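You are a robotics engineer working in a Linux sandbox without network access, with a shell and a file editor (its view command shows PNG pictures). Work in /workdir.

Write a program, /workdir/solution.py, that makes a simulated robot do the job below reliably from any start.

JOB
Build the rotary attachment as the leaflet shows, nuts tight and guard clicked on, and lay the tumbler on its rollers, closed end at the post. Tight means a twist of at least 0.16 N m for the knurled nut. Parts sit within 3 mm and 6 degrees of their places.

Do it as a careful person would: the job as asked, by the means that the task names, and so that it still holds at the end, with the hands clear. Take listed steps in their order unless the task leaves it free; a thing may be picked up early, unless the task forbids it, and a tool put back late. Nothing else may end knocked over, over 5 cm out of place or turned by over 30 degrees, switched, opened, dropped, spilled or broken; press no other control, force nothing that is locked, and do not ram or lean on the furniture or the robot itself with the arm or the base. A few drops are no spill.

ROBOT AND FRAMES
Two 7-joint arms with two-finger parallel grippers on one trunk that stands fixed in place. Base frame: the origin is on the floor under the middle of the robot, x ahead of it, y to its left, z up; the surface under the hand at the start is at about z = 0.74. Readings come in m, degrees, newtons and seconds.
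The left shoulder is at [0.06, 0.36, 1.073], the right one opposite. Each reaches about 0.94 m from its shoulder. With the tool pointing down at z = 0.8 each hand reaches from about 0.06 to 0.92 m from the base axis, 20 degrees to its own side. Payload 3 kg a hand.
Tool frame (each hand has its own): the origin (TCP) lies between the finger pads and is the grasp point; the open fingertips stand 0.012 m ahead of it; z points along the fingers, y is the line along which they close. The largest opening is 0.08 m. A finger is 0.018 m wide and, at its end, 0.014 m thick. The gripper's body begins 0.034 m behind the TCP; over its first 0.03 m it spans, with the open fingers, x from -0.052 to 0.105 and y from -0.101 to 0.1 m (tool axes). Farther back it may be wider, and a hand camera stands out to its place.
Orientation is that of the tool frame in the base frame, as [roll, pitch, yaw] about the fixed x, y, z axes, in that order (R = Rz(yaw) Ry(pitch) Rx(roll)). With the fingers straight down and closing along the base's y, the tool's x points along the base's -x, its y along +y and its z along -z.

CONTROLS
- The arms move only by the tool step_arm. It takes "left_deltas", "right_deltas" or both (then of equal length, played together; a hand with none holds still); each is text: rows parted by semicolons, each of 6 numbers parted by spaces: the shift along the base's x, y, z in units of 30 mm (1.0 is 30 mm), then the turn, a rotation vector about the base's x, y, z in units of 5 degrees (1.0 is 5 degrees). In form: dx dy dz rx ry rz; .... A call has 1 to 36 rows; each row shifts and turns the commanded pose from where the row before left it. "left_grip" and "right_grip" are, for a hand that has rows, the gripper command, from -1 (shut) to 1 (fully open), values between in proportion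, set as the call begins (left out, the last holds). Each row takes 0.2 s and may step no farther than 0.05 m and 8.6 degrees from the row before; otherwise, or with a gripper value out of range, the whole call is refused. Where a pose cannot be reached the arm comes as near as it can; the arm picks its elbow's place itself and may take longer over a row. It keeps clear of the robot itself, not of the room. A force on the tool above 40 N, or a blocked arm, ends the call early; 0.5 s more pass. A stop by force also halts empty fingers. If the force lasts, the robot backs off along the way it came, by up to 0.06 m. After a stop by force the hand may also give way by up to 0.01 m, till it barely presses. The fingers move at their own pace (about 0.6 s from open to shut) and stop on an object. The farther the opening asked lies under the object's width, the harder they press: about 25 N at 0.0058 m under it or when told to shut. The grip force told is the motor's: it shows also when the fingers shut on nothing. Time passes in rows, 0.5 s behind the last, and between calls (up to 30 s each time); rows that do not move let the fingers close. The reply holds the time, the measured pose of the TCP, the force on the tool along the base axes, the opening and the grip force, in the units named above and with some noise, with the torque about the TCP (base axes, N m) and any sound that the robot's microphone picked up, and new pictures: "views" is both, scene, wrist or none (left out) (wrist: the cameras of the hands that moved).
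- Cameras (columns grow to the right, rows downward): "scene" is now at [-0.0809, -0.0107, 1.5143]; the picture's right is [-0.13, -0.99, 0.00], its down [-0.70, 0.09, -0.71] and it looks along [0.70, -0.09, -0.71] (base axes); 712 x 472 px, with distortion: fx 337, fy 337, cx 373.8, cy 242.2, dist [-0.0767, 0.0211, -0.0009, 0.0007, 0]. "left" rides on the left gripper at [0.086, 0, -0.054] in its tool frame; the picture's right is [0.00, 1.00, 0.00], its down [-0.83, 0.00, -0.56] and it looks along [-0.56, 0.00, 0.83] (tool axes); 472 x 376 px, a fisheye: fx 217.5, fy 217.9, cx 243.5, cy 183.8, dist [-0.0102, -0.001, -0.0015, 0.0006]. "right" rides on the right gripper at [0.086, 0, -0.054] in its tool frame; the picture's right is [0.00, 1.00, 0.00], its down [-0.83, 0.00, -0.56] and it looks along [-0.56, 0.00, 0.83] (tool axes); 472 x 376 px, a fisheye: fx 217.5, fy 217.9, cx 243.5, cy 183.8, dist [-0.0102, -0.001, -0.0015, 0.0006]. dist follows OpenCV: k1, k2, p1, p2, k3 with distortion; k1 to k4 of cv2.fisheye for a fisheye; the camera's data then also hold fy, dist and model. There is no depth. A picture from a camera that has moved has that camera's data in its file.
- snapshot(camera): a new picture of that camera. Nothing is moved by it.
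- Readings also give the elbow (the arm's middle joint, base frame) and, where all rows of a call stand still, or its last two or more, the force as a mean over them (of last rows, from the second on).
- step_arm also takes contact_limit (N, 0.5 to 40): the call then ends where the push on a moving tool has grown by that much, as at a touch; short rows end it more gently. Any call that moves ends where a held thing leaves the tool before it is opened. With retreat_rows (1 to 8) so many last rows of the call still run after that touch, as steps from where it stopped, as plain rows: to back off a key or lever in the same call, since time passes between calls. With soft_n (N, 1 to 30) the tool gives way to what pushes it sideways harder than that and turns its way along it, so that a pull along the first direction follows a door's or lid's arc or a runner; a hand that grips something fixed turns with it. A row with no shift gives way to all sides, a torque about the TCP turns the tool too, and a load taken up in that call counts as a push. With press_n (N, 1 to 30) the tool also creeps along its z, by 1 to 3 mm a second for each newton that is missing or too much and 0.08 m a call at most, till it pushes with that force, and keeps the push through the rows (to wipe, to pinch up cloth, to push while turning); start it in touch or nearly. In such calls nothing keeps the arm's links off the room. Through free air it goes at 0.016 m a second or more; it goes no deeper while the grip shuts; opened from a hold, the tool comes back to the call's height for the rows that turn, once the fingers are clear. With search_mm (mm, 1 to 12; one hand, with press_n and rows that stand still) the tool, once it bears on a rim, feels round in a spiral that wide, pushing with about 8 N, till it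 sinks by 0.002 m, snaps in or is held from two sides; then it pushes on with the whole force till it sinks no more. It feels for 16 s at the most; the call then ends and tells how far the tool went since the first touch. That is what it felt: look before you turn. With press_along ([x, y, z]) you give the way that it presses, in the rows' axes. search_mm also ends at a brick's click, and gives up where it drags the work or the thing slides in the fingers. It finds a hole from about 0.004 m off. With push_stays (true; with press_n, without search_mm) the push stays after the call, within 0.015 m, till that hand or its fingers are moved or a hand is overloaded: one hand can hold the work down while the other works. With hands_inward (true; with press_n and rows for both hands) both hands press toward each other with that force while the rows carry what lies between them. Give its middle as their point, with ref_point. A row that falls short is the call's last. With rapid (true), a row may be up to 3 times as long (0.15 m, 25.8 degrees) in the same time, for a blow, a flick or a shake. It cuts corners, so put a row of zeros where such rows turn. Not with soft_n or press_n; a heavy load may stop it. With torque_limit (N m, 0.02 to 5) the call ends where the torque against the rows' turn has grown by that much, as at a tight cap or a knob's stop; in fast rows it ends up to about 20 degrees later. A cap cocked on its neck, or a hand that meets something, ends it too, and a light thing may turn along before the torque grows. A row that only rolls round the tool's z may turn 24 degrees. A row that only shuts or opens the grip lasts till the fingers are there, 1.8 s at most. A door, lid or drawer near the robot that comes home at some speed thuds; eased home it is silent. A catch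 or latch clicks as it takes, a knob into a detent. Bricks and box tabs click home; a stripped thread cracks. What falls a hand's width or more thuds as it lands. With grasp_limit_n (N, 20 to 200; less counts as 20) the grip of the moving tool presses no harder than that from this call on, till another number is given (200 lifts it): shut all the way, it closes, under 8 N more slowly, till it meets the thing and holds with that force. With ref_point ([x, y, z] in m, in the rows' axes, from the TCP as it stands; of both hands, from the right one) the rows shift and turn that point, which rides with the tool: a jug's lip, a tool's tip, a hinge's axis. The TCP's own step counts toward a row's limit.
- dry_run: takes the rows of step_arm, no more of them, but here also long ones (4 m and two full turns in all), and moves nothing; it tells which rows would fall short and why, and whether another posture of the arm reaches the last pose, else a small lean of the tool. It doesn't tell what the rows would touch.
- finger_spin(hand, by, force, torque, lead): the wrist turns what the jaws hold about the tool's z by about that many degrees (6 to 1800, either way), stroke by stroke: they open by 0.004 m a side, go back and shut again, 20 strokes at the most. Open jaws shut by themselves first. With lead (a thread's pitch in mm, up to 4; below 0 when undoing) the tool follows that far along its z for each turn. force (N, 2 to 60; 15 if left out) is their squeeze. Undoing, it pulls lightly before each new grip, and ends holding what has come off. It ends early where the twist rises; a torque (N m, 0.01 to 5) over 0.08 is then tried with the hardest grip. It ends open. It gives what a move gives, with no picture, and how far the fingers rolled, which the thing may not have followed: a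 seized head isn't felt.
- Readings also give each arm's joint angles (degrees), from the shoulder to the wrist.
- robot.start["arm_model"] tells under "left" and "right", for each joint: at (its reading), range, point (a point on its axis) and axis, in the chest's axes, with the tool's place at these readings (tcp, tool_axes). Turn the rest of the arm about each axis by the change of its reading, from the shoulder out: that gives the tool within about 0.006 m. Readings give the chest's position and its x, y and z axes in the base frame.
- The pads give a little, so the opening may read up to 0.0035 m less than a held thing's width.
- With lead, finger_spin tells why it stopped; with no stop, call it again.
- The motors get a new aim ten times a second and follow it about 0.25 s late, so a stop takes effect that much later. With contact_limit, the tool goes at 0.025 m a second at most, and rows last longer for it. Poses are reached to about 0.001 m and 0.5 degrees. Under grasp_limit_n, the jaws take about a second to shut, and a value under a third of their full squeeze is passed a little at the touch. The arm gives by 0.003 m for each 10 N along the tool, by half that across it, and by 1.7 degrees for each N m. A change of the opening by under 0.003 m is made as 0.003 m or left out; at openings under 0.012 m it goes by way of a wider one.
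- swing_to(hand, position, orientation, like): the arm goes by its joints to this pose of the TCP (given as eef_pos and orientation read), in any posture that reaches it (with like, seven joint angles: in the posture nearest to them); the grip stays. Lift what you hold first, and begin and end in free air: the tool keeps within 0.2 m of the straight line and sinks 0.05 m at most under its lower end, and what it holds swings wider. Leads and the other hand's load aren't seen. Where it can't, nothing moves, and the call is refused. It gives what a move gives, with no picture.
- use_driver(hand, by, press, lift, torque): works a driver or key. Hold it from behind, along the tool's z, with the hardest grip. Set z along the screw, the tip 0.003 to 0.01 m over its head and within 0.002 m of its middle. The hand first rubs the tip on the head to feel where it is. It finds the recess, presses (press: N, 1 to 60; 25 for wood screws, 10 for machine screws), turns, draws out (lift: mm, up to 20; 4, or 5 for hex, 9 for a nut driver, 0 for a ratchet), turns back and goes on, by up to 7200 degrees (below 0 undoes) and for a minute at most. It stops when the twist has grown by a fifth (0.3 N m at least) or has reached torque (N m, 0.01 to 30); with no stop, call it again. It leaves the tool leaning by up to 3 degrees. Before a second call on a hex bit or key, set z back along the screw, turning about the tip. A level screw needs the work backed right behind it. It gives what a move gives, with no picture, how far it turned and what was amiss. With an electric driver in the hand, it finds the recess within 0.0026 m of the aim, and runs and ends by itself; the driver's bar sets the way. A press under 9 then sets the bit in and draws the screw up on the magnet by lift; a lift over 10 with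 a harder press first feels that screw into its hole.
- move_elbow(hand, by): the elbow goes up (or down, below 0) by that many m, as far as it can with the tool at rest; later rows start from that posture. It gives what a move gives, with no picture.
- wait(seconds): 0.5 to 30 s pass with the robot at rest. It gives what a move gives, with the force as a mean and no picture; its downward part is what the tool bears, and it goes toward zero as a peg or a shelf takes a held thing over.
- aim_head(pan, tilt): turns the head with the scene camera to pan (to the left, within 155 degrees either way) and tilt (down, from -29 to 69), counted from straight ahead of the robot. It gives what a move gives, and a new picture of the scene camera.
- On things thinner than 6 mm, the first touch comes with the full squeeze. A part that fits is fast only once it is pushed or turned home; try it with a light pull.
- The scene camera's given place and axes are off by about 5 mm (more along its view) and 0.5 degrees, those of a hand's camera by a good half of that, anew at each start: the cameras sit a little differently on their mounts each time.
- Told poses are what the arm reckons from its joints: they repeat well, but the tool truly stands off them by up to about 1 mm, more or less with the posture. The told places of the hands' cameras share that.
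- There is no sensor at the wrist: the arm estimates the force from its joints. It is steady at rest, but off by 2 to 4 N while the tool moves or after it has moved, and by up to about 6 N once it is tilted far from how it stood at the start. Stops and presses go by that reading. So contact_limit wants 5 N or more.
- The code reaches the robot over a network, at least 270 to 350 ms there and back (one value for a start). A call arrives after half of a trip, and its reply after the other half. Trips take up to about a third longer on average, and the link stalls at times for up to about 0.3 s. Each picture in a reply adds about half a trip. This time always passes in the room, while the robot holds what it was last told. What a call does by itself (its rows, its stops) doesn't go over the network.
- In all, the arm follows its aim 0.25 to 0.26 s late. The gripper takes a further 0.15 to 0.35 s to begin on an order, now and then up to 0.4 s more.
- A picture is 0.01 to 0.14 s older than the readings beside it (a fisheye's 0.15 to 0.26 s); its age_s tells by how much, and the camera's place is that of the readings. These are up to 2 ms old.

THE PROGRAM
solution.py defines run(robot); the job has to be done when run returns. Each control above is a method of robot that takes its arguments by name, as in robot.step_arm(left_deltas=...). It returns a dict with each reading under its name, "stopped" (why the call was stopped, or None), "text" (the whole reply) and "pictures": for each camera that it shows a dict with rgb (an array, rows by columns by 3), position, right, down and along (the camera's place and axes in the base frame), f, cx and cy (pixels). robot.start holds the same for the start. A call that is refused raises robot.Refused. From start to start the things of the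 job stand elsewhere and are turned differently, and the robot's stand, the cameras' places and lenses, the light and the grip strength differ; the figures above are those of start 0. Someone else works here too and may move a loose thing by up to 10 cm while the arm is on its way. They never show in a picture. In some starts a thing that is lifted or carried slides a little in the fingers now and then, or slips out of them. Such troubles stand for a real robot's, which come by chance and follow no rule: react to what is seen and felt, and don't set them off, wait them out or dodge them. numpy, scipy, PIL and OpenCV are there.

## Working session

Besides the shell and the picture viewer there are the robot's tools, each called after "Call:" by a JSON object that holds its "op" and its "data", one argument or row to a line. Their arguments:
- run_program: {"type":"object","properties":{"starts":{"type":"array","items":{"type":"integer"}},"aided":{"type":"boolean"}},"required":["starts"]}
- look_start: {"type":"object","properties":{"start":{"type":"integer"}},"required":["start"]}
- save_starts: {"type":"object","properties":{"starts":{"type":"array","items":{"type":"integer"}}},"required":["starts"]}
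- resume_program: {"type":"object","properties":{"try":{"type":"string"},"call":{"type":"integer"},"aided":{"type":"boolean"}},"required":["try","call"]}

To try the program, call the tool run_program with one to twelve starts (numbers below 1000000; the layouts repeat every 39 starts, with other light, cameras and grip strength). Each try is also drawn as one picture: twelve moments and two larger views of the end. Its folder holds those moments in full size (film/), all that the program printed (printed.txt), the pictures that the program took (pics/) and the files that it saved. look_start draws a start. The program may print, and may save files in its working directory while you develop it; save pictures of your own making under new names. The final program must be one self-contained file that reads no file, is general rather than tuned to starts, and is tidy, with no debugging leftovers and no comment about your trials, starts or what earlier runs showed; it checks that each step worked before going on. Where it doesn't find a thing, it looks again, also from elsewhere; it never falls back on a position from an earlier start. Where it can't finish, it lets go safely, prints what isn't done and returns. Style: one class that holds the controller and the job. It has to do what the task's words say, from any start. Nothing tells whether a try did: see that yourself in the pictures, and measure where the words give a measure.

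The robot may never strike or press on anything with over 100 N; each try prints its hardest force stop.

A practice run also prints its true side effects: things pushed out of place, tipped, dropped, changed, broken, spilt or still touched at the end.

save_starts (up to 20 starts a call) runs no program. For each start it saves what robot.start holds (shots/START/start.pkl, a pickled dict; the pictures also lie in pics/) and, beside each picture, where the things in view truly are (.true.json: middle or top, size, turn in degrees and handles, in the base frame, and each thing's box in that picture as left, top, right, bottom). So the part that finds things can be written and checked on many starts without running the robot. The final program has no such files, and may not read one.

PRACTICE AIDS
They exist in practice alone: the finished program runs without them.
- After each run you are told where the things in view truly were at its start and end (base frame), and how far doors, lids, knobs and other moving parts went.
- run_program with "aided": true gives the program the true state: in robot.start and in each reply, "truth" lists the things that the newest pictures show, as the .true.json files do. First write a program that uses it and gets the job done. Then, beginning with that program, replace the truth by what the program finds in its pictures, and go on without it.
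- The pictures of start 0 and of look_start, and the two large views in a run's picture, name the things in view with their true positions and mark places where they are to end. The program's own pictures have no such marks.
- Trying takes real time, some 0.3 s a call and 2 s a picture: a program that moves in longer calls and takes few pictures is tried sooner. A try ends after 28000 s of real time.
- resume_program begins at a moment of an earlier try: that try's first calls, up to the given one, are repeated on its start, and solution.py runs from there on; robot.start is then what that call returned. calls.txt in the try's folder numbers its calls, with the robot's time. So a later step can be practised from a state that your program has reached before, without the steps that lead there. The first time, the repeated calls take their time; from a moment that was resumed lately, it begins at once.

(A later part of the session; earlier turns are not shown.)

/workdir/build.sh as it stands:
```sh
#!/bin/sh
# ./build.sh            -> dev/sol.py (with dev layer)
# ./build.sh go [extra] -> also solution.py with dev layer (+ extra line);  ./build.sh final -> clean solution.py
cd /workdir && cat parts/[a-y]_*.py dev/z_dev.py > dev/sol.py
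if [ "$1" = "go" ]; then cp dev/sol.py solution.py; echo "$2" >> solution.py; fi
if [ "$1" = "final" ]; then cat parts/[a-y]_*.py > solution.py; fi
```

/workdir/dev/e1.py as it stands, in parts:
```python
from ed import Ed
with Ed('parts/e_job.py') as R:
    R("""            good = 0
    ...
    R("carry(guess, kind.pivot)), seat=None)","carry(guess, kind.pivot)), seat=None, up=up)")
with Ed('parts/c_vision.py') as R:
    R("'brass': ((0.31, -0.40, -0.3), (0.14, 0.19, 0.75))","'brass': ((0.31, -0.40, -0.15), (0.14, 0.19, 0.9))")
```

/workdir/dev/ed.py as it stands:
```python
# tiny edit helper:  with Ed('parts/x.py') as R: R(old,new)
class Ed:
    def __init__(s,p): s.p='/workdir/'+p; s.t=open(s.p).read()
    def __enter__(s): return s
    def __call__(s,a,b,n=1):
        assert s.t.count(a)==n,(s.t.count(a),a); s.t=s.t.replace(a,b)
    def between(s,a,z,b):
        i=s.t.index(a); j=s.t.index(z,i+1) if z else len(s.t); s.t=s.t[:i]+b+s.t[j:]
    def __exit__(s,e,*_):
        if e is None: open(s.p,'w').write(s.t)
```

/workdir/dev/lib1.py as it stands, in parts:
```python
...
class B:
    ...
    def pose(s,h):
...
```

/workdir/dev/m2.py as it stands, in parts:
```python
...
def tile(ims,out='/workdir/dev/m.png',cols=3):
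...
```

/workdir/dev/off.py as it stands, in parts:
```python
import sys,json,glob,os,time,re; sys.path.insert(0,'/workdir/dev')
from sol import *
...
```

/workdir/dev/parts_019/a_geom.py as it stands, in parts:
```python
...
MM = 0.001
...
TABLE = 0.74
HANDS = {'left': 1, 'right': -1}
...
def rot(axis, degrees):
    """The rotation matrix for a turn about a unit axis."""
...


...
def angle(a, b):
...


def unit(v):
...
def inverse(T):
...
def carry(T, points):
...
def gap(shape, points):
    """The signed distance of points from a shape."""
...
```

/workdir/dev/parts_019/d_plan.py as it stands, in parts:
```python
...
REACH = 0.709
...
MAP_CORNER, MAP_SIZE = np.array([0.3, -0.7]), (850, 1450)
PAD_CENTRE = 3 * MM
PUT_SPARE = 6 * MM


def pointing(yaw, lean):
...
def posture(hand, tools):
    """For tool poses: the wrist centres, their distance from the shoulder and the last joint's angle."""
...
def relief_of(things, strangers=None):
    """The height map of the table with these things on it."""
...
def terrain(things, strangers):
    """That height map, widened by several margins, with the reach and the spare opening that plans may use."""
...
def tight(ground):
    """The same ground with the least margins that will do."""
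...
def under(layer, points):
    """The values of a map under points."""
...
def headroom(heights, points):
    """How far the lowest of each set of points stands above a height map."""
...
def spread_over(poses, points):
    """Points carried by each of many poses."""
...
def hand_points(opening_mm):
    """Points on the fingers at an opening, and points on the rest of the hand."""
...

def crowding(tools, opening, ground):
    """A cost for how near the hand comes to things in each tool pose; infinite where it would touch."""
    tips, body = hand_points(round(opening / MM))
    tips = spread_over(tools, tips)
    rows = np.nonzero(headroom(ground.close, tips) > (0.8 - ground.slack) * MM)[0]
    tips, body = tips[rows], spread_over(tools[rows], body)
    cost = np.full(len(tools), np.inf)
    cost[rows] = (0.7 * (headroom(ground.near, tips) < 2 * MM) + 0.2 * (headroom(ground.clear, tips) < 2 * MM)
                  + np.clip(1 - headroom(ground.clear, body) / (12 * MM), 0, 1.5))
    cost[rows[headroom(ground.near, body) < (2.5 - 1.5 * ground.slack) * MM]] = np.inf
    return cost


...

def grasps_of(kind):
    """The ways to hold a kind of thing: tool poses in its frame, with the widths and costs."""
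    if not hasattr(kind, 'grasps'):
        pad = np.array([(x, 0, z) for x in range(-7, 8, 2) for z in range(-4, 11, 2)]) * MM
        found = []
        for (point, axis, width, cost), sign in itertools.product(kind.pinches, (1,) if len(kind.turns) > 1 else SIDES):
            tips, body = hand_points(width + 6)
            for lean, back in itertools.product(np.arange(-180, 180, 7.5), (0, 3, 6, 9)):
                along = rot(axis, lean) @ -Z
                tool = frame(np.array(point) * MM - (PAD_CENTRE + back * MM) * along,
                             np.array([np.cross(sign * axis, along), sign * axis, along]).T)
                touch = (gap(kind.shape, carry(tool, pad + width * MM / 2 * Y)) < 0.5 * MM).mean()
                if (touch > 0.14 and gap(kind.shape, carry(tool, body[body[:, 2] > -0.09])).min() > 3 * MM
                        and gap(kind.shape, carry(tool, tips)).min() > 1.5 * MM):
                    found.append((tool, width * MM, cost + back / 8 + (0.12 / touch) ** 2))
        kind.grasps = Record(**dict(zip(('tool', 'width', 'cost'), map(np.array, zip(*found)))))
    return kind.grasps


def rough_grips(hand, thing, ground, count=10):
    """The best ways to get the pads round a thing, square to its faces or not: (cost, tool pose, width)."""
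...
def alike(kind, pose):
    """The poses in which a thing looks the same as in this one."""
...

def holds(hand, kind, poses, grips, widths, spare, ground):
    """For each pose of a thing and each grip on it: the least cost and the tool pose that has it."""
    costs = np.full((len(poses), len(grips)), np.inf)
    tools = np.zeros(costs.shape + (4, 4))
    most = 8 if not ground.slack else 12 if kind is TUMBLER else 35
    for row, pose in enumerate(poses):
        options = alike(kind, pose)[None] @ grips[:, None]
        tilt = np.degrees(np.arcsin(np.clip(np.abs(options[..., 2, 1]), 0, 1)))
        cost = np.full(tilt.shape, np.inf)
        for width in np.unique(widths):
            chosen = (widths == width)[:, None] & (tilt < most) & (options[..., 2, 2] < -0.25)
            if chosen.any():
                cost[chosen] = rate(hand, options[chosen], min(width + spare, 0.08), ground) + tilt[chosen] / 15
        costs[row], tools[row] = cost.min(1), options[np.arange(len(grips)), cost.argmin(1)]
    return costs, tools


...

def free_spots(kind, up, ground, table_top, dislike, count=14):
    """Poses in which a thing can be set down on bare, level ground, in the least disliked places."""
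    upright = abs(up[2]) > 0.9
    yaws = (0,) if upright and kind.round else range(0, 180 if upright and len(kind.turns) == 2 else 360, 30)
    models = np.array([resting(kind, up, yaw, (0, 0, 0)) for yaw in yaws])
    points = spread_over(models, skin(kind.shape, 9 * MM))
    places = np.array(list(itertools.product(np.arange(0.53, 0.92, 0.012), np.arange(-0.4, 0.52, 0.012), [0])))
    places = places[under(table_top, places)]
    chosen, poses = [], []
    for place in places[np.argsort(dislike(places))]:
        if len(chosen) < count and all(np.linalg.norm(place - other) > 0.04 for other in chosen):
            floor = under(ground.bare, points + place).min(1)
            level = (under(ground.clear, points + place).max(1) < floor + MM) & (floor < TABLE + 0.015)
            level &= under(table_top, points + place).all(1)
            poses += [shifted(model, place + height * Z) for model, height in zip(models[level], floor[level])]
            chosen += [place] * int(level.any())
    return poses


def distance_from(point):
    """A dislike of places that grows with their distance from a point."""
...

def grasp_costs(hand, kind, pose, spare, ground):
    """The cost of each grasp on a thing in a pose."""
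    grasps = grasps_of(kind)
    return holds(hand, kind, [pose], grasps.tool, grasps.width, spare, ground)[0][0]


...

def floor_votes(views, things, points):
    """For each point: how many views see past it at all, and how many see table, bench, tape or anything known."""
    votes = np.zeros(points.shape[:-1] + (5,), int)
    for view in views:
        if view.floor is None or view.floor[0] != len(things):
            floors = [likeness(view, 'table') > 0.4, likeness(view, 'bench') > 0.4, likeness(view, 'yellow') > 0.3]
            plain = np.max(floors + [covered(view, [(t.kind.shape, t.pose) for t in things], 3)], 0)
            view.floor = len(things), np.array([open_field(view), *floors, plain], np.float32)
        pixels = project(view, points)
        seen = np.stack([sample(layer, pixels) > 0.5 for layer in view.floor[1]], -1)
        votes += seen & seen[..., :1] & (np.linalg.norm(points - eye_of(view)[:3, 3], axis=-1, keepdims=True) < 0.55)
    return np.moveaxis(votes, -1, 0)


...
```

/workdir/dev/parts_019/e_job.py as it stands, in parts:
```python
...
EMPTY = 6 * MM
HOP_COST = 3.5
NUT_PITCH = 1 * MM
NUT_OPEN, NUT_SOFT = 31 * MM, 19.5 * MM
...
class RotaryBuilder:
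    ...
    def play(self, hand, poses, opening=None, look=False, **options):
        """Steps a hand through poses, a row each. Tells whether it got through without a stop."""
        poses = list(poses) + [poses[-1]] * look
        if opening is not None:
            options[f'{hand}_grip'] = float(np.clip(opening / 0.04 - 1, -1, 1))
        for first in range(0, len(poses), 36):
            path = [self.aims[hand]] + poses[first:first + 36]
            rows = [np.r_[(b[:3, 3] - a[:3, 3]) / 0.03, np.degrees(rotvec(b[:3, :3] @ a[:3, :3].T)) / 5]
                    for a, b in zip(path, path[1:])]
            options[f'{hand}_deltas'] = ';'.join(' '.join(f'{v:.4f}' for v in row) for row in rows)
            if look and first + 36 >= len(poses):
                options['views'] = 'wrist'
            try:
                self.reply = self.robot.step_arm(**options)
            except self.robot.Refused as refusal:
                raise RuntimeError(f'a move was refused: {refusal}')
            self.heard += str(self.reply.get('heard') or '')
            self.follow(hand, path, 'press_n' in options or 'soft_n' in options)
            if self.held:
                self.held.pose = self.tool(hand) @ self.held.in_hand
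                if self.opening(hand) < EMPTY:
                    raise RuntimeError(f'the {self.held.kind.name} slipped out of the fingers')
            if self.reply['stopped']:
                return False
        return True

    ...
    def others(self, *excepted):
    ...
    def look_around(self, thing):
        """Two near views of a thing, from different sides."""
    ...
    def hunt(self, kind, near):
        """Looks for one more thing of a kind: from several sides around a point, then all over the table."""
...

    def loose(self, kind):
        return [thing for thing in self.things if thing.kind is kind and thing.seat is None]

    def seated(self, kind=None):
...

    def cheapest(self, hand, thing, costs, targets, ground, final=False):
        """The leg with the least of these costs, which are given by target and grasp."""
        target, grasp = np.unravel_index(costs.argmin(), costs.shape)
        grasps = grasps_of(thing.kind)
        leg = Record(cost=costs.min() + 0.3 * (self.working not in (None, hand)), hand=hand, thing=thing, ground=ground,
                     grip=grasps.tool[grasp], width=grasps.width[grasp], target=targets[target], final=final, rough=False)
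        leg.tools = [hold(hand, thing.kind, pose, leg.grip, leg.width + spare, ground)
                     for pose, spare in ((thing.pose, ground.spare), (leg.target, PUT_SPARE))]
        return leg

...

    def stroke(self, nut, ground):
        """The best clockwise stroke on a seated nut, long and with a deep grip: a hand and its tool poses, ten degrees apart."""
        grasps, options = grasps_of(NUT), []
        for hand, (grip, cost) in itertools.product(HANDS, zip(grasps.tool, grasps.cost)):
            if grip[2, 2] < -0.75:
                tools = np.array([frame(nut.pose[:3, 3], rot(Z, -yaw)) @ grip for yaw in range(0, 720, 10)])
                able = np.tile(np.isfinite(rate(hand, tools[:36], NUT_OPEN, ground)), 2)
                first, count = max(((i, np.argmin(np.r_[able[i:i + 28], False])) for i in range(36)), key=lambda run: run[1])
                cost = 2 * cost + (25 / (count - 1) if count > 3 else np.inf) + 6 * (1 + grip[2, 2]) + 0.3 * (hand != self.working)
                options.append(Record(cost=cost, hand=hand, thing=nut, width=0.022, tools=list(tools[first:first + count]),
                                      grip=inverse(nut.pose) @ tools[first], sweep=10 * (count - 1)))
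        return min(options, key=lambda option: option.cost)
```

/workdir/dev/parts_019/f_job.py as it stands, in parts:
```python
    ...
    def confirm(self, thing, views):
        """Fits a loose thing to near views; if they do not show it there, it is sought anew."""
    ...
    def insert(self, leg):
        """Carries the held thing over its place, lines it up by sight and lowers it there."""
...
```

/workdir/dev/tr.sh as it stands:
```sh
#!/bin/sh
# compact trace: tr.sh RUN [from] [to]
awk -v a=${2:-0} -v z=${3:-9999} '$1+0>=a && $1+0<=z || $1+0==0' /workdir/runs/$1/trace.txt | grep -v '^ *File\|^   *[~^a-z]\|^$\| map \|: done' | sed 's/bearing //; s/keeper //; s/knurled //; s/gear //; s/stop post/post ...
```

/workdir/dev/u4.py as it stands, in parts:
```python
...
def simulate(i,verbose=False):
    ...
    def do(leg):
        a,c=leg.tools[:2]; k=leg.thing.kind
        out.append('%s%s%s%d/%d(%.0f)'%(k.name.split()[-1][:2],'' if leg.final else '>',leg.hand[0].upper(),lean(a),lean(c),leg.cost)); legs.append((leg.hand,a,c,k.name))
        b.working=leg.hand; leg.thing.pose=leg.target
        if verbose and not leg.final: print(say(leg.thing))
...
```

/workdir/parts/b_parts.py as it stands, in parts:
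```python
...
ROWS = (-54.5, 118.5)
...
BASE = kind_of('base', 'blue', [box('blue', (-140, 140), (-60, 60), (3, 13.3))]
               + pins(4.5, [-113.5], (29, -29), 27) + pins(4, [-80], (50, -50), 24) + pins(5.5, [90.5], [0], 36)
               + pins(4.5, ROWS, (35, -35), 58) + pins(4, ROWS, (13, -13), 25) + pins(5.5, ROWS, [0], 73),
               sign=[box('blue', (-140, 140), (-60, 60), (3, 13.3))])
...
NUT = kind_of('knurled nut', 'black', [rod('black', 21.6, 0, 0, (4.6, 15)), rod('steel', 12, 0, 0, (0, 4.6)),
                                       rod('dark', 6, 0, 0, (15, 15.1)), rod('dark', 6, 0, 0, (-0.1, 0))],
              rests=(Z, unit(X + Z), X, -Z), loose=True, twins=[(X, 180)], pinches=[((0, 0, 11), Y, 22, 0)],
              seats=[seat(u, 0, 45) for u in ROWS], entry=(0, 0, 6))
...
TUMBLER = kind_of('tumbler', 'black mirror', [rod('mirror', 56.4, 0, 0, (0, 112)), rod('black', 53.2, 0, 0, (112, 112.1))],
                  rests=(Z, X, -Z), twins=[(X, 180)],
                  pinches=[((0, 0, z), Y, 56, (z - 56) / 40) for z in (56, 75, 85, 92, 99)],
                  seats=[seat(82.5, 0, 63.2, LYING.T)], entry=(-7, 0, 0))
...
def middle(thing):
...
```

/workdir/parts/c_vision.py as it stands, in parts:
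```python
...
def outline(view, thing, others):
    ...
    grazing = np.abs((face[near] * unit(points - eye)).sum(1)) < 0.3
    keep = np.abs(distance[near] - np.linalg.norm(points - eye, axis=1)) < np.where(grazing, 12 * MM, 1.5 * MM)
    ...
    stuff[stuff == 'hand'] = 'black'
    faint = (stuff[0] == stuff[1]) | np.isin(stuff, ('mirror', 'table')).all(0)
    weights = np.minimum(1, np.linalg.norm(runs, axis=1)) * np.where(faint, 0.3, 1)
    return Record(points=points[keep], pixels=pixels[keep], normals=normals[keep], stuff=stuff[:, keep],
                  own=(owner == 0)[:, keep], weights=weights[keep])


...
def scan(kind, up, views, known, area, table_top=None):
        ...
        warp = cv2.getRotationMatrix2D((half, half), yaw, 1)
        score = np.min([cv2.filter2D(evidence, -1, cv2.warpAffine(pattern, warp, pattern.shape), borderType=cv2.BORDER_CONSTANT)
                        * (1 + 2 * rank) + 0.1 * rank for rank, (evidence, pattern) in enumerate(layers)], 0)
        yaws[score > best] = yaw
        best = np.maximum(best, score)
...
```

```bash
cd /workdir/dev; cat > /tmp/e2.py <<'EOF'
import sys; sys.path.insert(0,'/workdir/dev')
from ed import Ed
with Ed('parts/b_parts.py') as R:
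    R("rests=(Z, X, -Z), twins=[(X, 180)],\n                  pinches","rests=(Z, X), twins=[(X, 180)], pinches")
with Ed('parts/c_vision.py') as R:
    R.between("        score = np.min([cv2.filter2D","        yaws[score",'''        score, *more = (cv2.filter2D(evidence, -1, cv2.warpAffine(pattern, warp, pattern.shape), borderType=cv2.BORDER_CONSTANT)
                        for evidence, pattern in layers)
        score = score * np.prod([0.3 + 0.7 * np.clip(other, 0, 1) for other in more], 0)
''')
    R('''    faint = (stuff[0] == stuff[1]) | np.isin(stuff, ('mirror', 'table')).all(0)
    weights = np.minimum(1, np.linalg.norm(runs, axis=1)) * np.where(faint, 0.3, 1)
''','''    contrast = np.where(stuff[0] == stuff[1], 0.3, np.where(np.isin(stuff, ('mirror', 'table')).all(0), 0.2, 1))
    weights = np.minimum(1, np.linalg.norm(runs, axis=1)) * contrast
''')
with Ed('parts/d_plan.py') as R:
    R("PUT_SPARE = 6 * MM\n","PUT_SPARE = 6 * MM\nHOP_COST = 3.5\n")
    R.between("def crowding(","def grasps_of(",'''def lowest(tools, opening):
    """The lowest height that the hand needs to itself in each tool pose."""
    tips, body = ((tools[:, 2, :3] @ points.T).min(1) for points in hand_points(round(opening / MM)))
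    return tools[:, 2, 3] + np.minimum(tips - MM, body - 3 * MM)


def lean_of(tools):
    return np.degrees(np.arccos(np.clip(-tools[..., 2, 2], -1, 1)))


def crowding(tools, opening, ground):
    """A cost for how near the hand comes to things in each tool pose; infinite where it would touch."""
    tips, body = hand_points(round(opening / MM))
    tips = spread_over(tools, tips)
    rows = np.nonzero(headroom(ground.close, tips) > (0.8 - ground.slack) * MM)[0]
    tips, body = tips[rows], spread_over(tools[rows], body)
    cost = np.full(len(tools), np.inf)
    cost[rows] = (0.7 * (headroom(ground.near, tips) < 2 * MM) + 0.2 * (headroom(ground.clear, tips) < 2 * MM)
                  + np.clip(1 - headroom(ground.clear, body) / (12 * MM), 0, 1.5))
    cost[rows[headroom(ground.near, body) < (2.5 - 1.5 * ground.slack) * MM]] = np.inf
    return cost


def rate(hand, tools, opening, ground):
    """A cost for each tool pose; infinite where the arm cannot take it or the hand would touch something."""
    (wrist, stretch, roll), lean = posture(hand, tools), lean_of(tools)
    able = (stretch < REACH + 4 * MM * ground.slack) & (stretch > 0.3) & (np.abs(roll + 45) < 153 + 6 * ground.slack)
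    able &= (lean < 68 + 6 * ground.slack) & (headroom(ground.far, wrist[:, None]) > 0.06)
    cost = np.where(able, (lean / 30) ** 2 + (np.maximum(stretch - 0.68, 0) / 0.02) ** 2 + ((roll + 40) / 190) ** 4, np.inf)
    for rows in np.array_split(np.nonzero(able)[0], able.sum() // 300 + 1):
        cost[rows] += crowding(tools[rows], opening, ground)
    return cost


''')
    R("along = rot(axis, lean) @ -Z","along = rot(axis, lean) @ -(X if axis[2] else Z)")
    R.between("def holds(","def free_spots(",'''def eased(kind, pose, tools, opening):
    """Ways to let go of a thing so that it comes to rest in a pose, from the tool poses that hold it there; with costs.

    Beside those poses, these are tipped toward upright as far as the thing still falls back onto the
    same side. All are raised a little where the hand would otherwise touch the floor.
    """
    points, core = carry(pose, kind.skin), carry(pose, kind.core)
    floor = points[:, 2].min()
    tools = np.tile(tools, (2, 1, 1))
    along = tools[:, :3, 2]
    foot = unit(along * [1, 1, 0]) @ (points[points[:, 2] < floor + 0.7 * MM] - core).T
    toppling = np.degrees(np.arctan2(np.minimum(foot.max(1), -foot.min(1)), core[2] - floor))
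    tip = np.clip(np.minimum(np.maximum(0.6 * toppling, toppling - 12), lean_of(tools) - 20), 0, 48)
    tip[:len(tip) // 2] = 0
    turns = Rotation.from_rotvec(np.radians(tip)[:, None] * unit(np.cross(along, -Z))).as_matrix()
    tools[:, :3, 3] -= core
    tools[:, :3] = turns @ tools[:, :3]
    tools[:, :3, 3] += core
    tools[:, 2, 3] += floor - core[2] - (turns[:, 2] @ (points - core).T).min(1)
    drop = np.clip(floor - lowest(tools, opening), 0, np.where(toppling > 55, 45 * MM, 6 * MM))
    tools[:, 2, 3] += drop
    return tools, np.where(tip > 0, 1 + tip / 10, 0) + drop / (3 * MM)


def stances(kind, pose, grips, opening, slack, ease):
    """The tool poses in which grips hold a thing over a bare table: the grips' numbers, the poses and their costs."""
    tools = alike(kind, pose)[None] @ grips[:, None]
    rows, tools = np.repeat(np.arange(len(grips)), tools.shape[1]), tools.reshape(-1, 4, 4)
    steep = tools[:, 2, 2] < (0.4 if ease else -0.25)
    if kind.round and not slack:
        steep &= np.abs(tools[:, 2, 1]) < 0.6
    rows, tools, costs = rows[steep], tools[steep], np.zeros(steep.sum())
    if ease and len(rows):
        rows, (tools, costs) = np.tile(rows, 2), eased(kind, pose, tools, opening)
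    tilt = np.degrees(np.arcsin(np.clip(np.abs(tools[:, 2, 1]), 0, 1)))
    most = 12 if kind is TUMBLER else 47 if ease else 35 if slack else 8
    fit = (tilt < most) & (tools[:, 2, 2] < -0.25)
    fit[fit] = lowest(tools[fit], opening) > TABLE - (0.1 + 2 * slack) * MM
    return rows[fit], tools[fit], (costs + tilt / 15)[fit]


def holds(hand, kind, poses, grips, widths, spare, ground, known=0, ease=False, tries=None):
    """For poses of a thing that have the same side down, and for each grip: the least cost and the tool pose that has it.

    Costs known from the other end of the way are added. With tries, only so many likely grips of each width are rated.
    """
    costs, best = np.full((len(poses), len(grips)), np.inf), np.zeros((len(poses), len(grips), 4, 4), np.float32)
    known, highest = known + np.zeros(len(grips)), max(poses, key=lambda pose: pose[2, 3])
    for width in np.unique(widths[np.isfinite(known)]):
        opening, chosen = min(width + spare, 0.08), np.nonzero((widths == width) & np.isfinite(known))[0]
        rows, tools, extra = stances(kind, highest, grips[chosen], opening, ground.slack, ease)
        rows, extra = chosen[rows], extra + known[chosen[rows]]
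        sunk = lowest(tools, opening) < carry(highest, kind.skin)[:, 2].min() - 0.3 * MM
        ranked = rows[np.argsort(extra + (lean_of(tools) / 30) ** 2 + 4 * sunk)]
        for row in list(dict.fromkeys(ranked))[:tries]:
            mine = np.nonzero(rows == row)[0]
            mine = mine[extra[mine] < extra[mine].min() + 6]
            placed = (np.array(poses) @ inverse(highest))[:, None] @ tools[mine]
            cost = rate(hand, placed.reshape(-1, 4, 4), opening, ground).reshape(len(poses), -1) + extra[mine]
            costs[:, row], best[:, row] = cost.min(1), placed[np.arange(len(poses)), cost.argmin(1)]
    return costs, best


def hold(hand, kind, pose, grip, opening, ground):
    """The best tool pose that holds a thing in this pose with this grip; None if there is none."""
    for margins in (ground, tight(ground)):
        costs, tools = holds(hand, kind, [pose], grip[None], np.array([opening]), 0, margins)
        if np.isfinite(costs[0, 0]):
            return tools[0, 0]
    return None


''')
    R.between("def grasp_costs(","def floor_votes(",'''def grasp_costs(hand, kind, poses, spare, ground, known=0, **options):
    """Costs and tool poses of all the grasps of a kind on a thing in some poses."""
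    grasps = grasps_of(kind)
    return holds(hand, kind, poses, grasps.tool, grasps.width, spare, ground, known, **options)


def turning_cost(kind, pose):
    """What it costs to put a thing in straight from a pose: all but the long round ones are stood upright first."""
    return 2 * HOP_COST * (angle(pose[2, :3], Z) > 12 and (kind is NUT or not kind.round))


def stopovers(kind, ups, finals, ground, allowed, dislike, hops=1, most=np.inf):
    """Where a thing can be set down on its way: for each side that may point up, the best spots and their costs.

    The costs cover all that is left to do, in up to so many hops; finals tells for each hand what each
    grasp costs at the goal.
    """
    sides = [Record(spots=np.array(spots), rest=np.inf, toll=HOP_COST + 3 * (up is not kind.rests[0]) + dislike(np.array(spots)[:, :3, 3]))
             for up in ups if (spots := free_spots(kind, up, ground, allowed, dislike))]
    onward, stops = finals, []
    for hop in range(hops):
        if hop:
            onward = {hand: np.min([(grasp_costs(hand, kind, spots, PUT_SPARE, ground, ease=True)[0] + costs[:, None]).min(0)
                                    for spots, costs in stops], 0) for hand in HANDS}
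        stops = []
        for side in sides:
            for hand in HANDS:
                known = onward[hand] + grasps_of(kind).cost + (0 if hop else turning_cost(kind, side.spots[0]))
                side.rest = np.minimum(side.rest, grasp_costs(hand, kind, side.spots, ground.spare, ground, known, tries=12)[0].min(1))
            costs = np.minimum(side.rest, most) + side.toll
            best = np.argsort(costs)[:min(np.isfinite(costs).sum(), 40 if hop < hops - 1 else 90)]
            stops += [(side.spots[best], costs[best])] * (len(best) > 0)
        if not stops:
            break
    return stops


def in_the_way(plan, height):
    """A map of where something of this height would hinder the hand in a plan's poses."""
    tools, spoiled = np.array(plan.tools), np.zeros(MAP_SIZE, np.uint8)
    points = spread_over(tools, np.vstack(hand_points(round(plan.width / MM) + 10))).reshape(-1, 3)
    for places, room, radius in ((points, 0.015, 20), (posture(plan.hand, tools)[0], 0.065, 80)):
        for cell in (places[places[:, 2] < height + room, 1::-1] - MAP_CORNER[::-1]) / MM:
            cv2.circle(spoiled, cell.astype(int).tolist(), radius, 1, -1)
    return spoiled > 0


''')
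    R("def free_spots(kind, up, ground, table_top, dislike, count=14):","def free_spots(kind, up, ground, allowed, dislike, count=14):")
    R("places = places[under(table_top, places)]","places = places[under(allowed, places)]")
    R("level &= under(table_top, points + place).all(1)","level &= under(allowed, points + place).all(1)")
with Ed('parts/e_job.py') as R:
    R("HOP_COST = 3.5\n","")
    R("        poses = list(poses) + [poses[-1]] * look\n","        poses = list(poses)\n        poses += poses[-1:] * look\n")
    R.between("    def cheapest(","    def stroke(",'''    def leg(self, hand, thing, ground, picks, spots, rests, **options):
        """The cheapest way for a hand to take a thing to one of some spots, given what the grasps and the spots cost."""
        grasps = grasps_of(thing.kind)
        costs, tools = grasp_costs(hand, thing.kind, spots, PUT_SPARE, ground, picks[0][0] + grasps.cost, **options)
        spot, grasp = np.unravel_index((costs + rests[:, None]).argmin(), costs.shape)
        return Record(cost=costs[spot, grasp] + rests[spot] + 0.3 * (self.working not in (None, hand)), hand=hand, thing=thing,
                      ground=ground, grip=grasps.tool[grasp], width=grasps.width[grasp], target=spots[spot], rest=rests[spot],
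                      tools=[picks[1][0, grasp], tools[spot, grasp]], stops=[], rough=False)

    def picks(self, thing, ground):
        """For each hand, the grasps on a thing as it lies. After setbacks, chance makes others come first."""
        noise = self.setbacks * self.chance.random(len(grasps_of(thing.kind).cost))
        return {hand: grasp_costs(hand, thing.kind, [thing.pose], ground.spare, ground, noise) for hand in HANDS}

    def hop(self, thing, ground, picks, stops):
        """The cheapest leg to a stopover."""
        leg = cheapest(self.leg(hand, thing, ground, picks[hand], *stop, ease=True, tries=12) for hand in HANDS for stop in stops)
        if ground.slack and leg.cost > 12 + min((costs.min() for _, costs in stops), default=np.inf):
            leg = cheapest([leg, *self.fetches(thing, ground, stops)])
        leg.stops = stops
        return leg

    def fetches(self, thing, ground, stops):
        """Yields legs that take a thing any old how, from where no square grasp has room."""
        for hand in HANDS:
            for (cost, tool, width), (spots, rests) in itertools.product(rough_grips(hand, thing, ground), stops):
                grip = inverse(thing.pose) @ tool
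                costs, tools = holds(hand, thing.kind, spots, grip[None], np.array([width]), PUT_SPARE, ground, ease=True)
                spot = np.argmin(costs[:, 0] + rests)
                yield Record(cost=cost + costs[spot, 0] + rests[spot] + 4 + self.setbacks * self.chance.random(), hand=hand, thing=thing,
                             ground=ground, grip=grip, width=width, target=spots[spot], rest=rests[spot], tools=[tool, tools[spot, 0]], rough=True)

    def route(self, thing, goal, ground, stops):
        """The first leg of the cheapest way to a goal: straight there, or by way of stopovers."""
        picks, extra = self.picks(thing, ground), np.array([turning_cost(thing.kind, thing.pose)])
        best = cheapest(self.leg(hand, thing, ground, picks[hand], [goal], extra) for hand in HANDS)
        for thorough, enough in ((False, HOP_COST + 2), (True, 22)):
            if best.cost > enough and (ground.slack or np.isfinite([costs for costs, _ in picks.values()]).any()):
                best = cheapest([best, self.hop(thing, ground, picks, stops(thorough))])
        return best

    def grounds(self):
        """Ways to map the table without some things, ever more daring, with a cost for the risk."""
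        return ((0, self.ground), (7, lambda *without: tight(self.ground(*without))),
                (25, lambda *without: tight(terrain(self.others(*without), None))))

    def finals(self, kind, goal):
        """For each hand, what each grasp costs at a goal, if need be after other parts have made way."""
        return {hand: np.min([grasp_costs(hand, kind, [goal], PUT_SPARE, ground(*without), risk + toll)[0][0]
                              for risk, ground in self.grounds() for toll, without in ((0, ()), (10, self.loose()))], 0) for hand in HANDS}

    def aside(self, thing, plan=None):
        """A leg that takes a thing off the base and away from where work is to be done, above all that of a plan."""
        kind = thing.kind
        work = [middle(other) for other in self.loose() if other is not thing]
        work = np.array(work + [carry(self.base.pose, (u * MM, 0, 0)) for u in ROWS * 2 + (-113,)])
        allowed = self.desk & (relief_of([self.base]) == np.float32(TABLE))
        if plan:
            allowed &= ~in_the_way(plan, TABLE + np.ptp(kind.skin @ kind.rests[0]))

        def dislike(places):
            nearness = np.maximum(0, 1 - np.linalg.norm(places[:, None, :2] - work[:, :2], axis=2) / 0.18) ** 2
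            return 12 * nearness.sum(1) + 2 * distance_from(middle(thing))(places) + 15 * np.maximum(0, places[:, 0] - 0.78)

        ups = kind.rests[:1] if angle(thing.pose[2, :3], kind.rests[0]) < 30 else kind.rests
        stops = stopovers(kind, ups, self.finals(kind, self.base.pose @ kind.seats[-1]), self.ground(), allowed, dislike, most=14)
        best = cheapest(())
        for risk, ground in self.grounds()[:2] if stops else ():
            if np.isinf(best.cost):
                best = self.hop(thing, ground(thing), self.picks(thing, ground(thing)), stops)
                best.cost += risk + HOP_COST - min(costs.min() for _, costs in stops)
        return best

    def clear_plan(self, solve, kind):
        """What solve(ground maker) plans, unless a loose part should make way first: then the leg that moves it."""
        best, spare = cheapest(()), [thing for thing in self.loose() if thing.kind is not kind]
        for risk, ground in self.grounds():
            if best.cost > risk + 4:
                best = cheapest([best, dearer(solve(ground), risk)])
            if best.cost > risk + HOP_COST + 5 and spare:
                free = solve(lambda *without: ground(*without, *spare))
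                if free.cost + risk + HOP_COST + 3 < best.cost:
                    blockers = [thing for thing in spare if np.isinf(rate(free.hand, np.array(free.tools), free.width + free.ground.spare / 2, ground(
                        free.thing, *(other for other in spare if other is not thing)))).any()]
                    for thing in blockers:
                        after = cheapest([solve(lambda *without: ground(*without, thing)), dearer(free, 8 * (len(blockers) - 1))])
                        best = cheapest([best, dearer(self.aside(thing, after), after.cost + risk + 1)])
        if np.isinf(best.cost):
            raise RuntimeError(f'no hand has room for the {kind.name}')
        return best

    def plan(self, kind, goal):
        """The next leg toward having one of the loose things of a kind at a goal. Whatever lies on the base goes first."""
        for thing in self.loose(kind) if self.setbacks in (2, 5) else ():
            self.confirm(thing, self.look_around(thing))
        if not self.loose(kind):
            self.hunt(kind, self.base.pose[:3, 3])
        strays = [thing for thing in self.loose() if gap(BASE.sign, carry(inverse(self.base.pose), middle(thing)) * [1, 1, 0] + 0.01 * Z) < 0]
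        for thing in strays:
            if thing.kind is not kind and self.setbacks < 4 and np.isfinite((leg := self.aside(thing)).cost):
                return leg
        things = [thing for thing in strays if thing.kind is kind and self.setbacks < 4] or self.loose(kind)

        @lru_cache(None)
        def stops(thorough):
            dislike = distance_from(np.array([0.68, np.clip((middle(things[0])[1] + goal[1, 3]) / 2, -0.05, 0.15)]))
            ups, hops = (kind.rests, 3) if thorough else (kind.rests[:1], 1)
            return stopovers(kind, ups, self.finals(kind, goal), self.ground(), self.desk, dislike, hops)

        def solve(ground):
            best = cheapest(())
            for thing in sorted(things, key=lambda t: np.linalg.norm(middle(t) - goal[:3, 3])):
                if best.cost > HOP_COST + 2:
                    best = cheapest([best, self.route(thing, goal, ground(thing), stops)])
            return best

        return self.clear_plan(solve, kind)

''')
    R('''options.append(Record(cost=cost, hand=hand, thing=nut, width=0.022, tools=list(tools[first:first + count]),''',
      '''options.append(Record(cost=cost, hand=hand, thing=nut, ground=ground, width=0.026, tools=list(tools[first:first + count]),''')
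    R("        return min(options, key=lambda option: option.cost)\n","        return cheapest(options)\n")
    R('''    def loose(self, kind):
        return [thing for thing in self.things if thing.kind is kind and thing.seat is None]
''','''    def loose(self, kind=None):
        return [thing for thing in self.things if thing.seat is None and (thing.kind is kind if kind else thing.kind.seats)]
''')
with Ed('parts/d_plan.py') as R:
    R("def in_the_way(",'''def cheapest(plans):
    return min(plans, key=lambda plan: plan.cost, default=Record(cost=np.inf))


def dearer(plan, by):
    return Record(**{**vars(plan), 'cost': plan.cost + by})


def in_the_way(''')
EOF
python3 /tmp/e2.py; sed -i 's/leg\.final/(not leg.stops)/g' u4.py; ../build.sh; time python3 u4.py 0 7 37
```

```text
0 31s blL7/7(2) blL7/7(1) bl>L0/0(5) blR0/0(2) tu>R7/7(10) bl>L7/7(6) blR7/7(1) moL0/0(0) roR0/4(2) roR0/4(2) baR7/7(2) baR0/0(1) nuR7/7(1) [R0 270] nu>R22/48(12) nuR0/0(1) [R0 270] guR7/7(2) poR0/0(0) tuL52/37(6)
7 25s blL7/7(2) blL7/7(1) tu>L15/15(12) blL30/30(6) blL45/45(8) moL0/0(0) roL23/23(5) ro>R7/9(8) roL0/4(2) baL0/0(2) baL22/22(3) nuL0/0(1) [L0 270] po>L0/0(15) nu>L5/22(11) nuL22/22(2) [R22 110] guL0/0(2) poL15/15(1) tuL52/37(6)
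37 93s blL22/22(4) blL30/30(5) bl>L0/0(19) tu>R0/0(19) bl>L0/0(11) blR30/30(7) blR15/15(3) moL15/15(3) tu>L7/7(53) ro>R0/4(19) roL12/30(14) ro>R7/7(11) roL9/9(6) baL15/15(3) baR30/30(5) nuL15/15(2) [L22 110] nuR22/22(3) [R22 90] guL7/7(4) poR22/22(2) tuL60/31(9)
real	2m29.256s
user	4m0.350s
sys	0m5.792s
```

```bash
cd /workdir/dev; export OMP_NUM_THREADS=1 OPENBLAS_NUM_THREADS=1; python3 -m cProfile -o prof u4.py 0 >/dev/null; python3 -c "
import pstats; pstats.Stats('prof').sort_stats('tottime').print_stats(14)" | tail -20 | cut -c1-140
```

```text
   Ordered by: internal time
   List reduced from 2280 to 14 due to restriction <14>

   ncalls  tottime  percall  cumtime  percall filename:lineno(function)
  1142592    6.203    0.000    6.203    0.000 {method 'reduce' of 'numpy.ufunc' objects}
   276819    5.507    0.000    8.029    0.000 /workdir/dev/sol.py:737(under)
      456    3.133    0.007    3.133    0.007 {dilate}
    33083    2.861    0.000   11.924    0.000 /workdir/dev/sol.py:146(gap)
   244618    1.497    0.000    1.537    0.000 /workdir/dev/sol.py:64(carry)
    90433    1.426    0.000    1.613    0.000 /workdir/dev/sol.py:749(spread_over)
    45189    1.114    0.000   16.016    0.000 /workdir/dev/sol.py:785(rate)
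    45190    0.937    0.000    2.135    0.000 /workdir/dev/sol.py:645(posture)
   256025    0.839    0.000    1.638    0.000 /workdir/dev/sol.py:60(inverse)
    45213    0.827    0.000   10.903    0.000 /workdir/dev/sol.py:772(crowding)
     1629    0.781    0.000    1.078    0.001 /workdir/dev/sol.py:764(<genexpr>)
      192    0.747    0.004   19.204    0.100 /workdir/dev/sol.py:905(holds)
```

```bash
cd /workdir/dev; cat > /tmp/e3.py <<'EOF'
import sys; sys.path.insert(0,'/workdir/dev')
from ed import Ed
with Ed('parts/d_plan.py') as R:
    R.between("        ranked = rows[np.argsort(extra","    return costs, best",'''        likely = list(dict.fromkeys(rows[np.argsort(extra + (lean_of(tools) / 30) ** 2 + 4 * sunk)]))[:tries]
        rows, tools, extra = (column[np.isin(rows, likely)] for column in (rows, tools, extra))
        placed = (np.array(poses) @ inverse(highest))[:, None] @ tools
        rated = rate(hand, placed.reshape(-1, 4, 4), opening, ground).reshape(len(poses), -1) + extra
        for row in np.unique(rows[np.isfinite(rated).any(0)]):
            mine = np.nonzero(rows == row)[0]
            choice = np.arange(len(poses)), mine[rated[:, mine].argmin(1)]
            costs[:, row], best[:, row] = rated[choice], placed[choice]
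''')
    R('''            tips, body = hand_points(width + 6)
''','''            tips, body = hand_points(width + 6)
            body = body[body[:, 2] > -0.09]
''')
    R('''                if (touch > 0.14 and gap(kind.shape, carry(tool, body[body[:, 2] > -0.09])).min() > 3 * MM
                        and gap(kind.shape, carry(tool, tips)).min() > 1.5 * MM):''','''                if touch > 0.14 and all(gap(bulk, carry(tool, points)).min() > room for points, room in ((tips, 1.5 * MM), (body, 3 * MM))):''')
    R('''        found = []
        for (point, axis, width, cost), sign''','''        found, bulk = [], [solid for solid in kind.shape if solid.half.min() > 0.5 * MM]
        for (point, axis, width, cost), sign''')
    R("touch = (gap(kind.shape, carry(tool, pad","touch = (gap(bulk, carry(tool, pad")
EOF
python3 /tmp/e3.py; ../build.sh; export OMP_NUM_THREADS=1 OPENBLAS_NUM_THREADS=1; python3 -m cProfile -o prof u4.py 0 37; python3 -c "
import pstats; pstats.Stats('prof').sort_stats('tottime').print_stats(8)" | tail -12 | cut -c1-140
```

```text
0 19s blL7/7(2) blL7/7(1) bl>L0/0(5) blR0/0(2) tu>R7/7(10) bl>L7/7(6) blR7/7(1) moL0/0(0) roR0/4(2) roR0/4(2) baR7/7(2) baR0/0(1) nuR7/7(1) [R0 270] nu>R22/48(12) nuR0/0(1) [R0 270] guR7/7(2) poR0/0(0) tuL52/37(6)
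37 67s blL22/22(4) blL30/30(5) bl>L0/0(19) tu>R0/0(19) bl>L0/0(11) blR30/30(7) blR15/15(3) moL15/15(3) tu>L7/7(53) ro>R0/4(19) roL12/30(14) ro>R7/7(11) roL9/9(6) baL15/15(3) baR30/30(5) nuL15/15(2) [L22 110] nuR22/22(3) [R22 90] guL7/7(4) poR22/22(2) tuL60/31(9)

   ncalls  tottime  percall  cumtime  percall filename:lineno(function)
    89095   19.553    0.000   22.907    0.000 /workdir/dev/sol.py:737(under)
     1904   11.990    0.006   11.990    0.006 {dilate}
       52    8.861    0.170   16.661    0.320 /workdir/dev/sol.py:815(rough_grips)
   481238    7.991    0.000    7.991    0.000 {method 'reduce' of 'numpy.ufunc' objects}
    16836    7.227    0.000    7.326    0.000 /workdir/dev/sol.py:749(spread_over)
     9702    5.806    0.001    8.325    0.001 /workdir/dev/sol.py:764(<genexpr>)
      430    3.518    0.008    6.163    0.014 /workdir/dev/sol.py:864(eased)
```

```bash
cd /workdir/dev; ./tr.sh 019_start61 108 122; python3 lg.py 019_start61 111 120 | cut -c1-190; python3 lg.py 019_start61 p 111,116,117 4 40 3
```

```text
 110 330.9 base(True moved [0.4 0.5] 0.10) base q0.68 [748 -21 779] err [0.9 0.2 3.1] yaw -89.5/-90.0 t 0.0/0
 110 330.9 sits(True off 0.8) bar q0.78 [748 -139 795] err [-0. 0.6 1.2] yaw -89.5/90.0 t 2.4/0
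 110 330.9 take nut right final cost 3.0 leans [22, 22] tight 0
 111 338.7 confirm(moved 0.8) nut q0.78 [593 -46 753] err [0.7 -0.1 0.6] yaw 29.9/-91.0 t 0.0/0
 114 348.5 * the fingers did not close on the nut as they should
 116 351.7 take nut right final cost 4.5 leans [22, 22] tight 0
 117 353.3 confirm(moved 1.0) nut q0.78 [594 -46 753] err [0.6 0.4 0.6] yaw 29.9/-91.0 t 0.0/0
 121 365.4 held(slid [-0.8 -0.1 -0.3] 0.0) nut q0.71 [746 34 830] err [-0.7 1.1 0.1] yaw 150.4/29.0 t 0.1/1
 121 365.4 base(True moved [0.1 -0.3] 0.05) base q0.58 [748 -21 779] err [1. -0.1 2.8] yaw -89.5/-90.0 t 0.0/0
 ENTRY = lambda b: b.work()
TypeError: 'map' object is not subscriptable
111 338.7 r take>take>travel 31 [-153.1   94.6  -40.7  -17.    20.  -148.5] {'right_grip': -0.2, 'views': 'wrist'} -> [593.9 -45.8 816.4] F [0.9, 0.3, 0.1] w32.3  
112 340.1 r take>take>home_in 2 [  0.8   0.4 -19.9  -0.1  -0.   -0. ] {} -> [595.7 -45.3 796.6] F [-1.2, 0.1, 1.3] w32.3  
113 342.7 r take>take>move 8 [ -0.2   0.1 -35.   -0.1  -0.   -0. ] {'contact_limit': 9} -> [594.3 -44.9 761. ] F [0.8, 1.3, 0.7] w32.3  
114 348.5 r take>take>grip 1 [0. 0. 0. 0. 0. 0.] {'right_grip': -1.0} -> [595.8 -47.3 761.1] F [1.2, -2.1, 0.1] w25.9  
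115 349.9 r recover>let_go>grip 1 [0. 0. 0. 0. 0. 0.] {'right_grip': -0.19} -> [594.9 -45.4 761.4] F [1.0, -0.1, 0.5] w32.9  
116 351.7 r recover>let_go>move 5 [-0.  0. 55.  0.  0.  0.] {'views': 'wrist'} -> [595.3 -45.4 816.9] F [-0.7, -0.1, -0.3] w32.9  
117 353.3 r take>take>travel 2 [0.9 0.7 2.8 0.1 0.  0.1] {'right_grip': -0.2, 'views': 'wrist'} -> [595.3 -44.2 819.2] F [-0.9, 0.8, 0.6] w32.9  
118 354.7 r take>take>home_in 2 [  1.    0.5 -19.9   0.1   0.    0. ] {} -> [597.3 -44.7 799.7] F [0.2, -0.1, -0.5] w32.9  
119 357.3 r take>take>move 8 [ -0.2   0.2 -35.1  -0.1   0.    0. ] {'contact_limit': 9} -> [597.4 -44.7 764.1] F [1.0, 1.7, 0.7] w32.9  
120 358.8 r take>take>grip 1 [0. 0. 0. 0. 0. 0.] {'right_grip': -1.0} -> [597.4 -44.7 764.1] F [1.1, 1.8, 0.7] w22.2  
```

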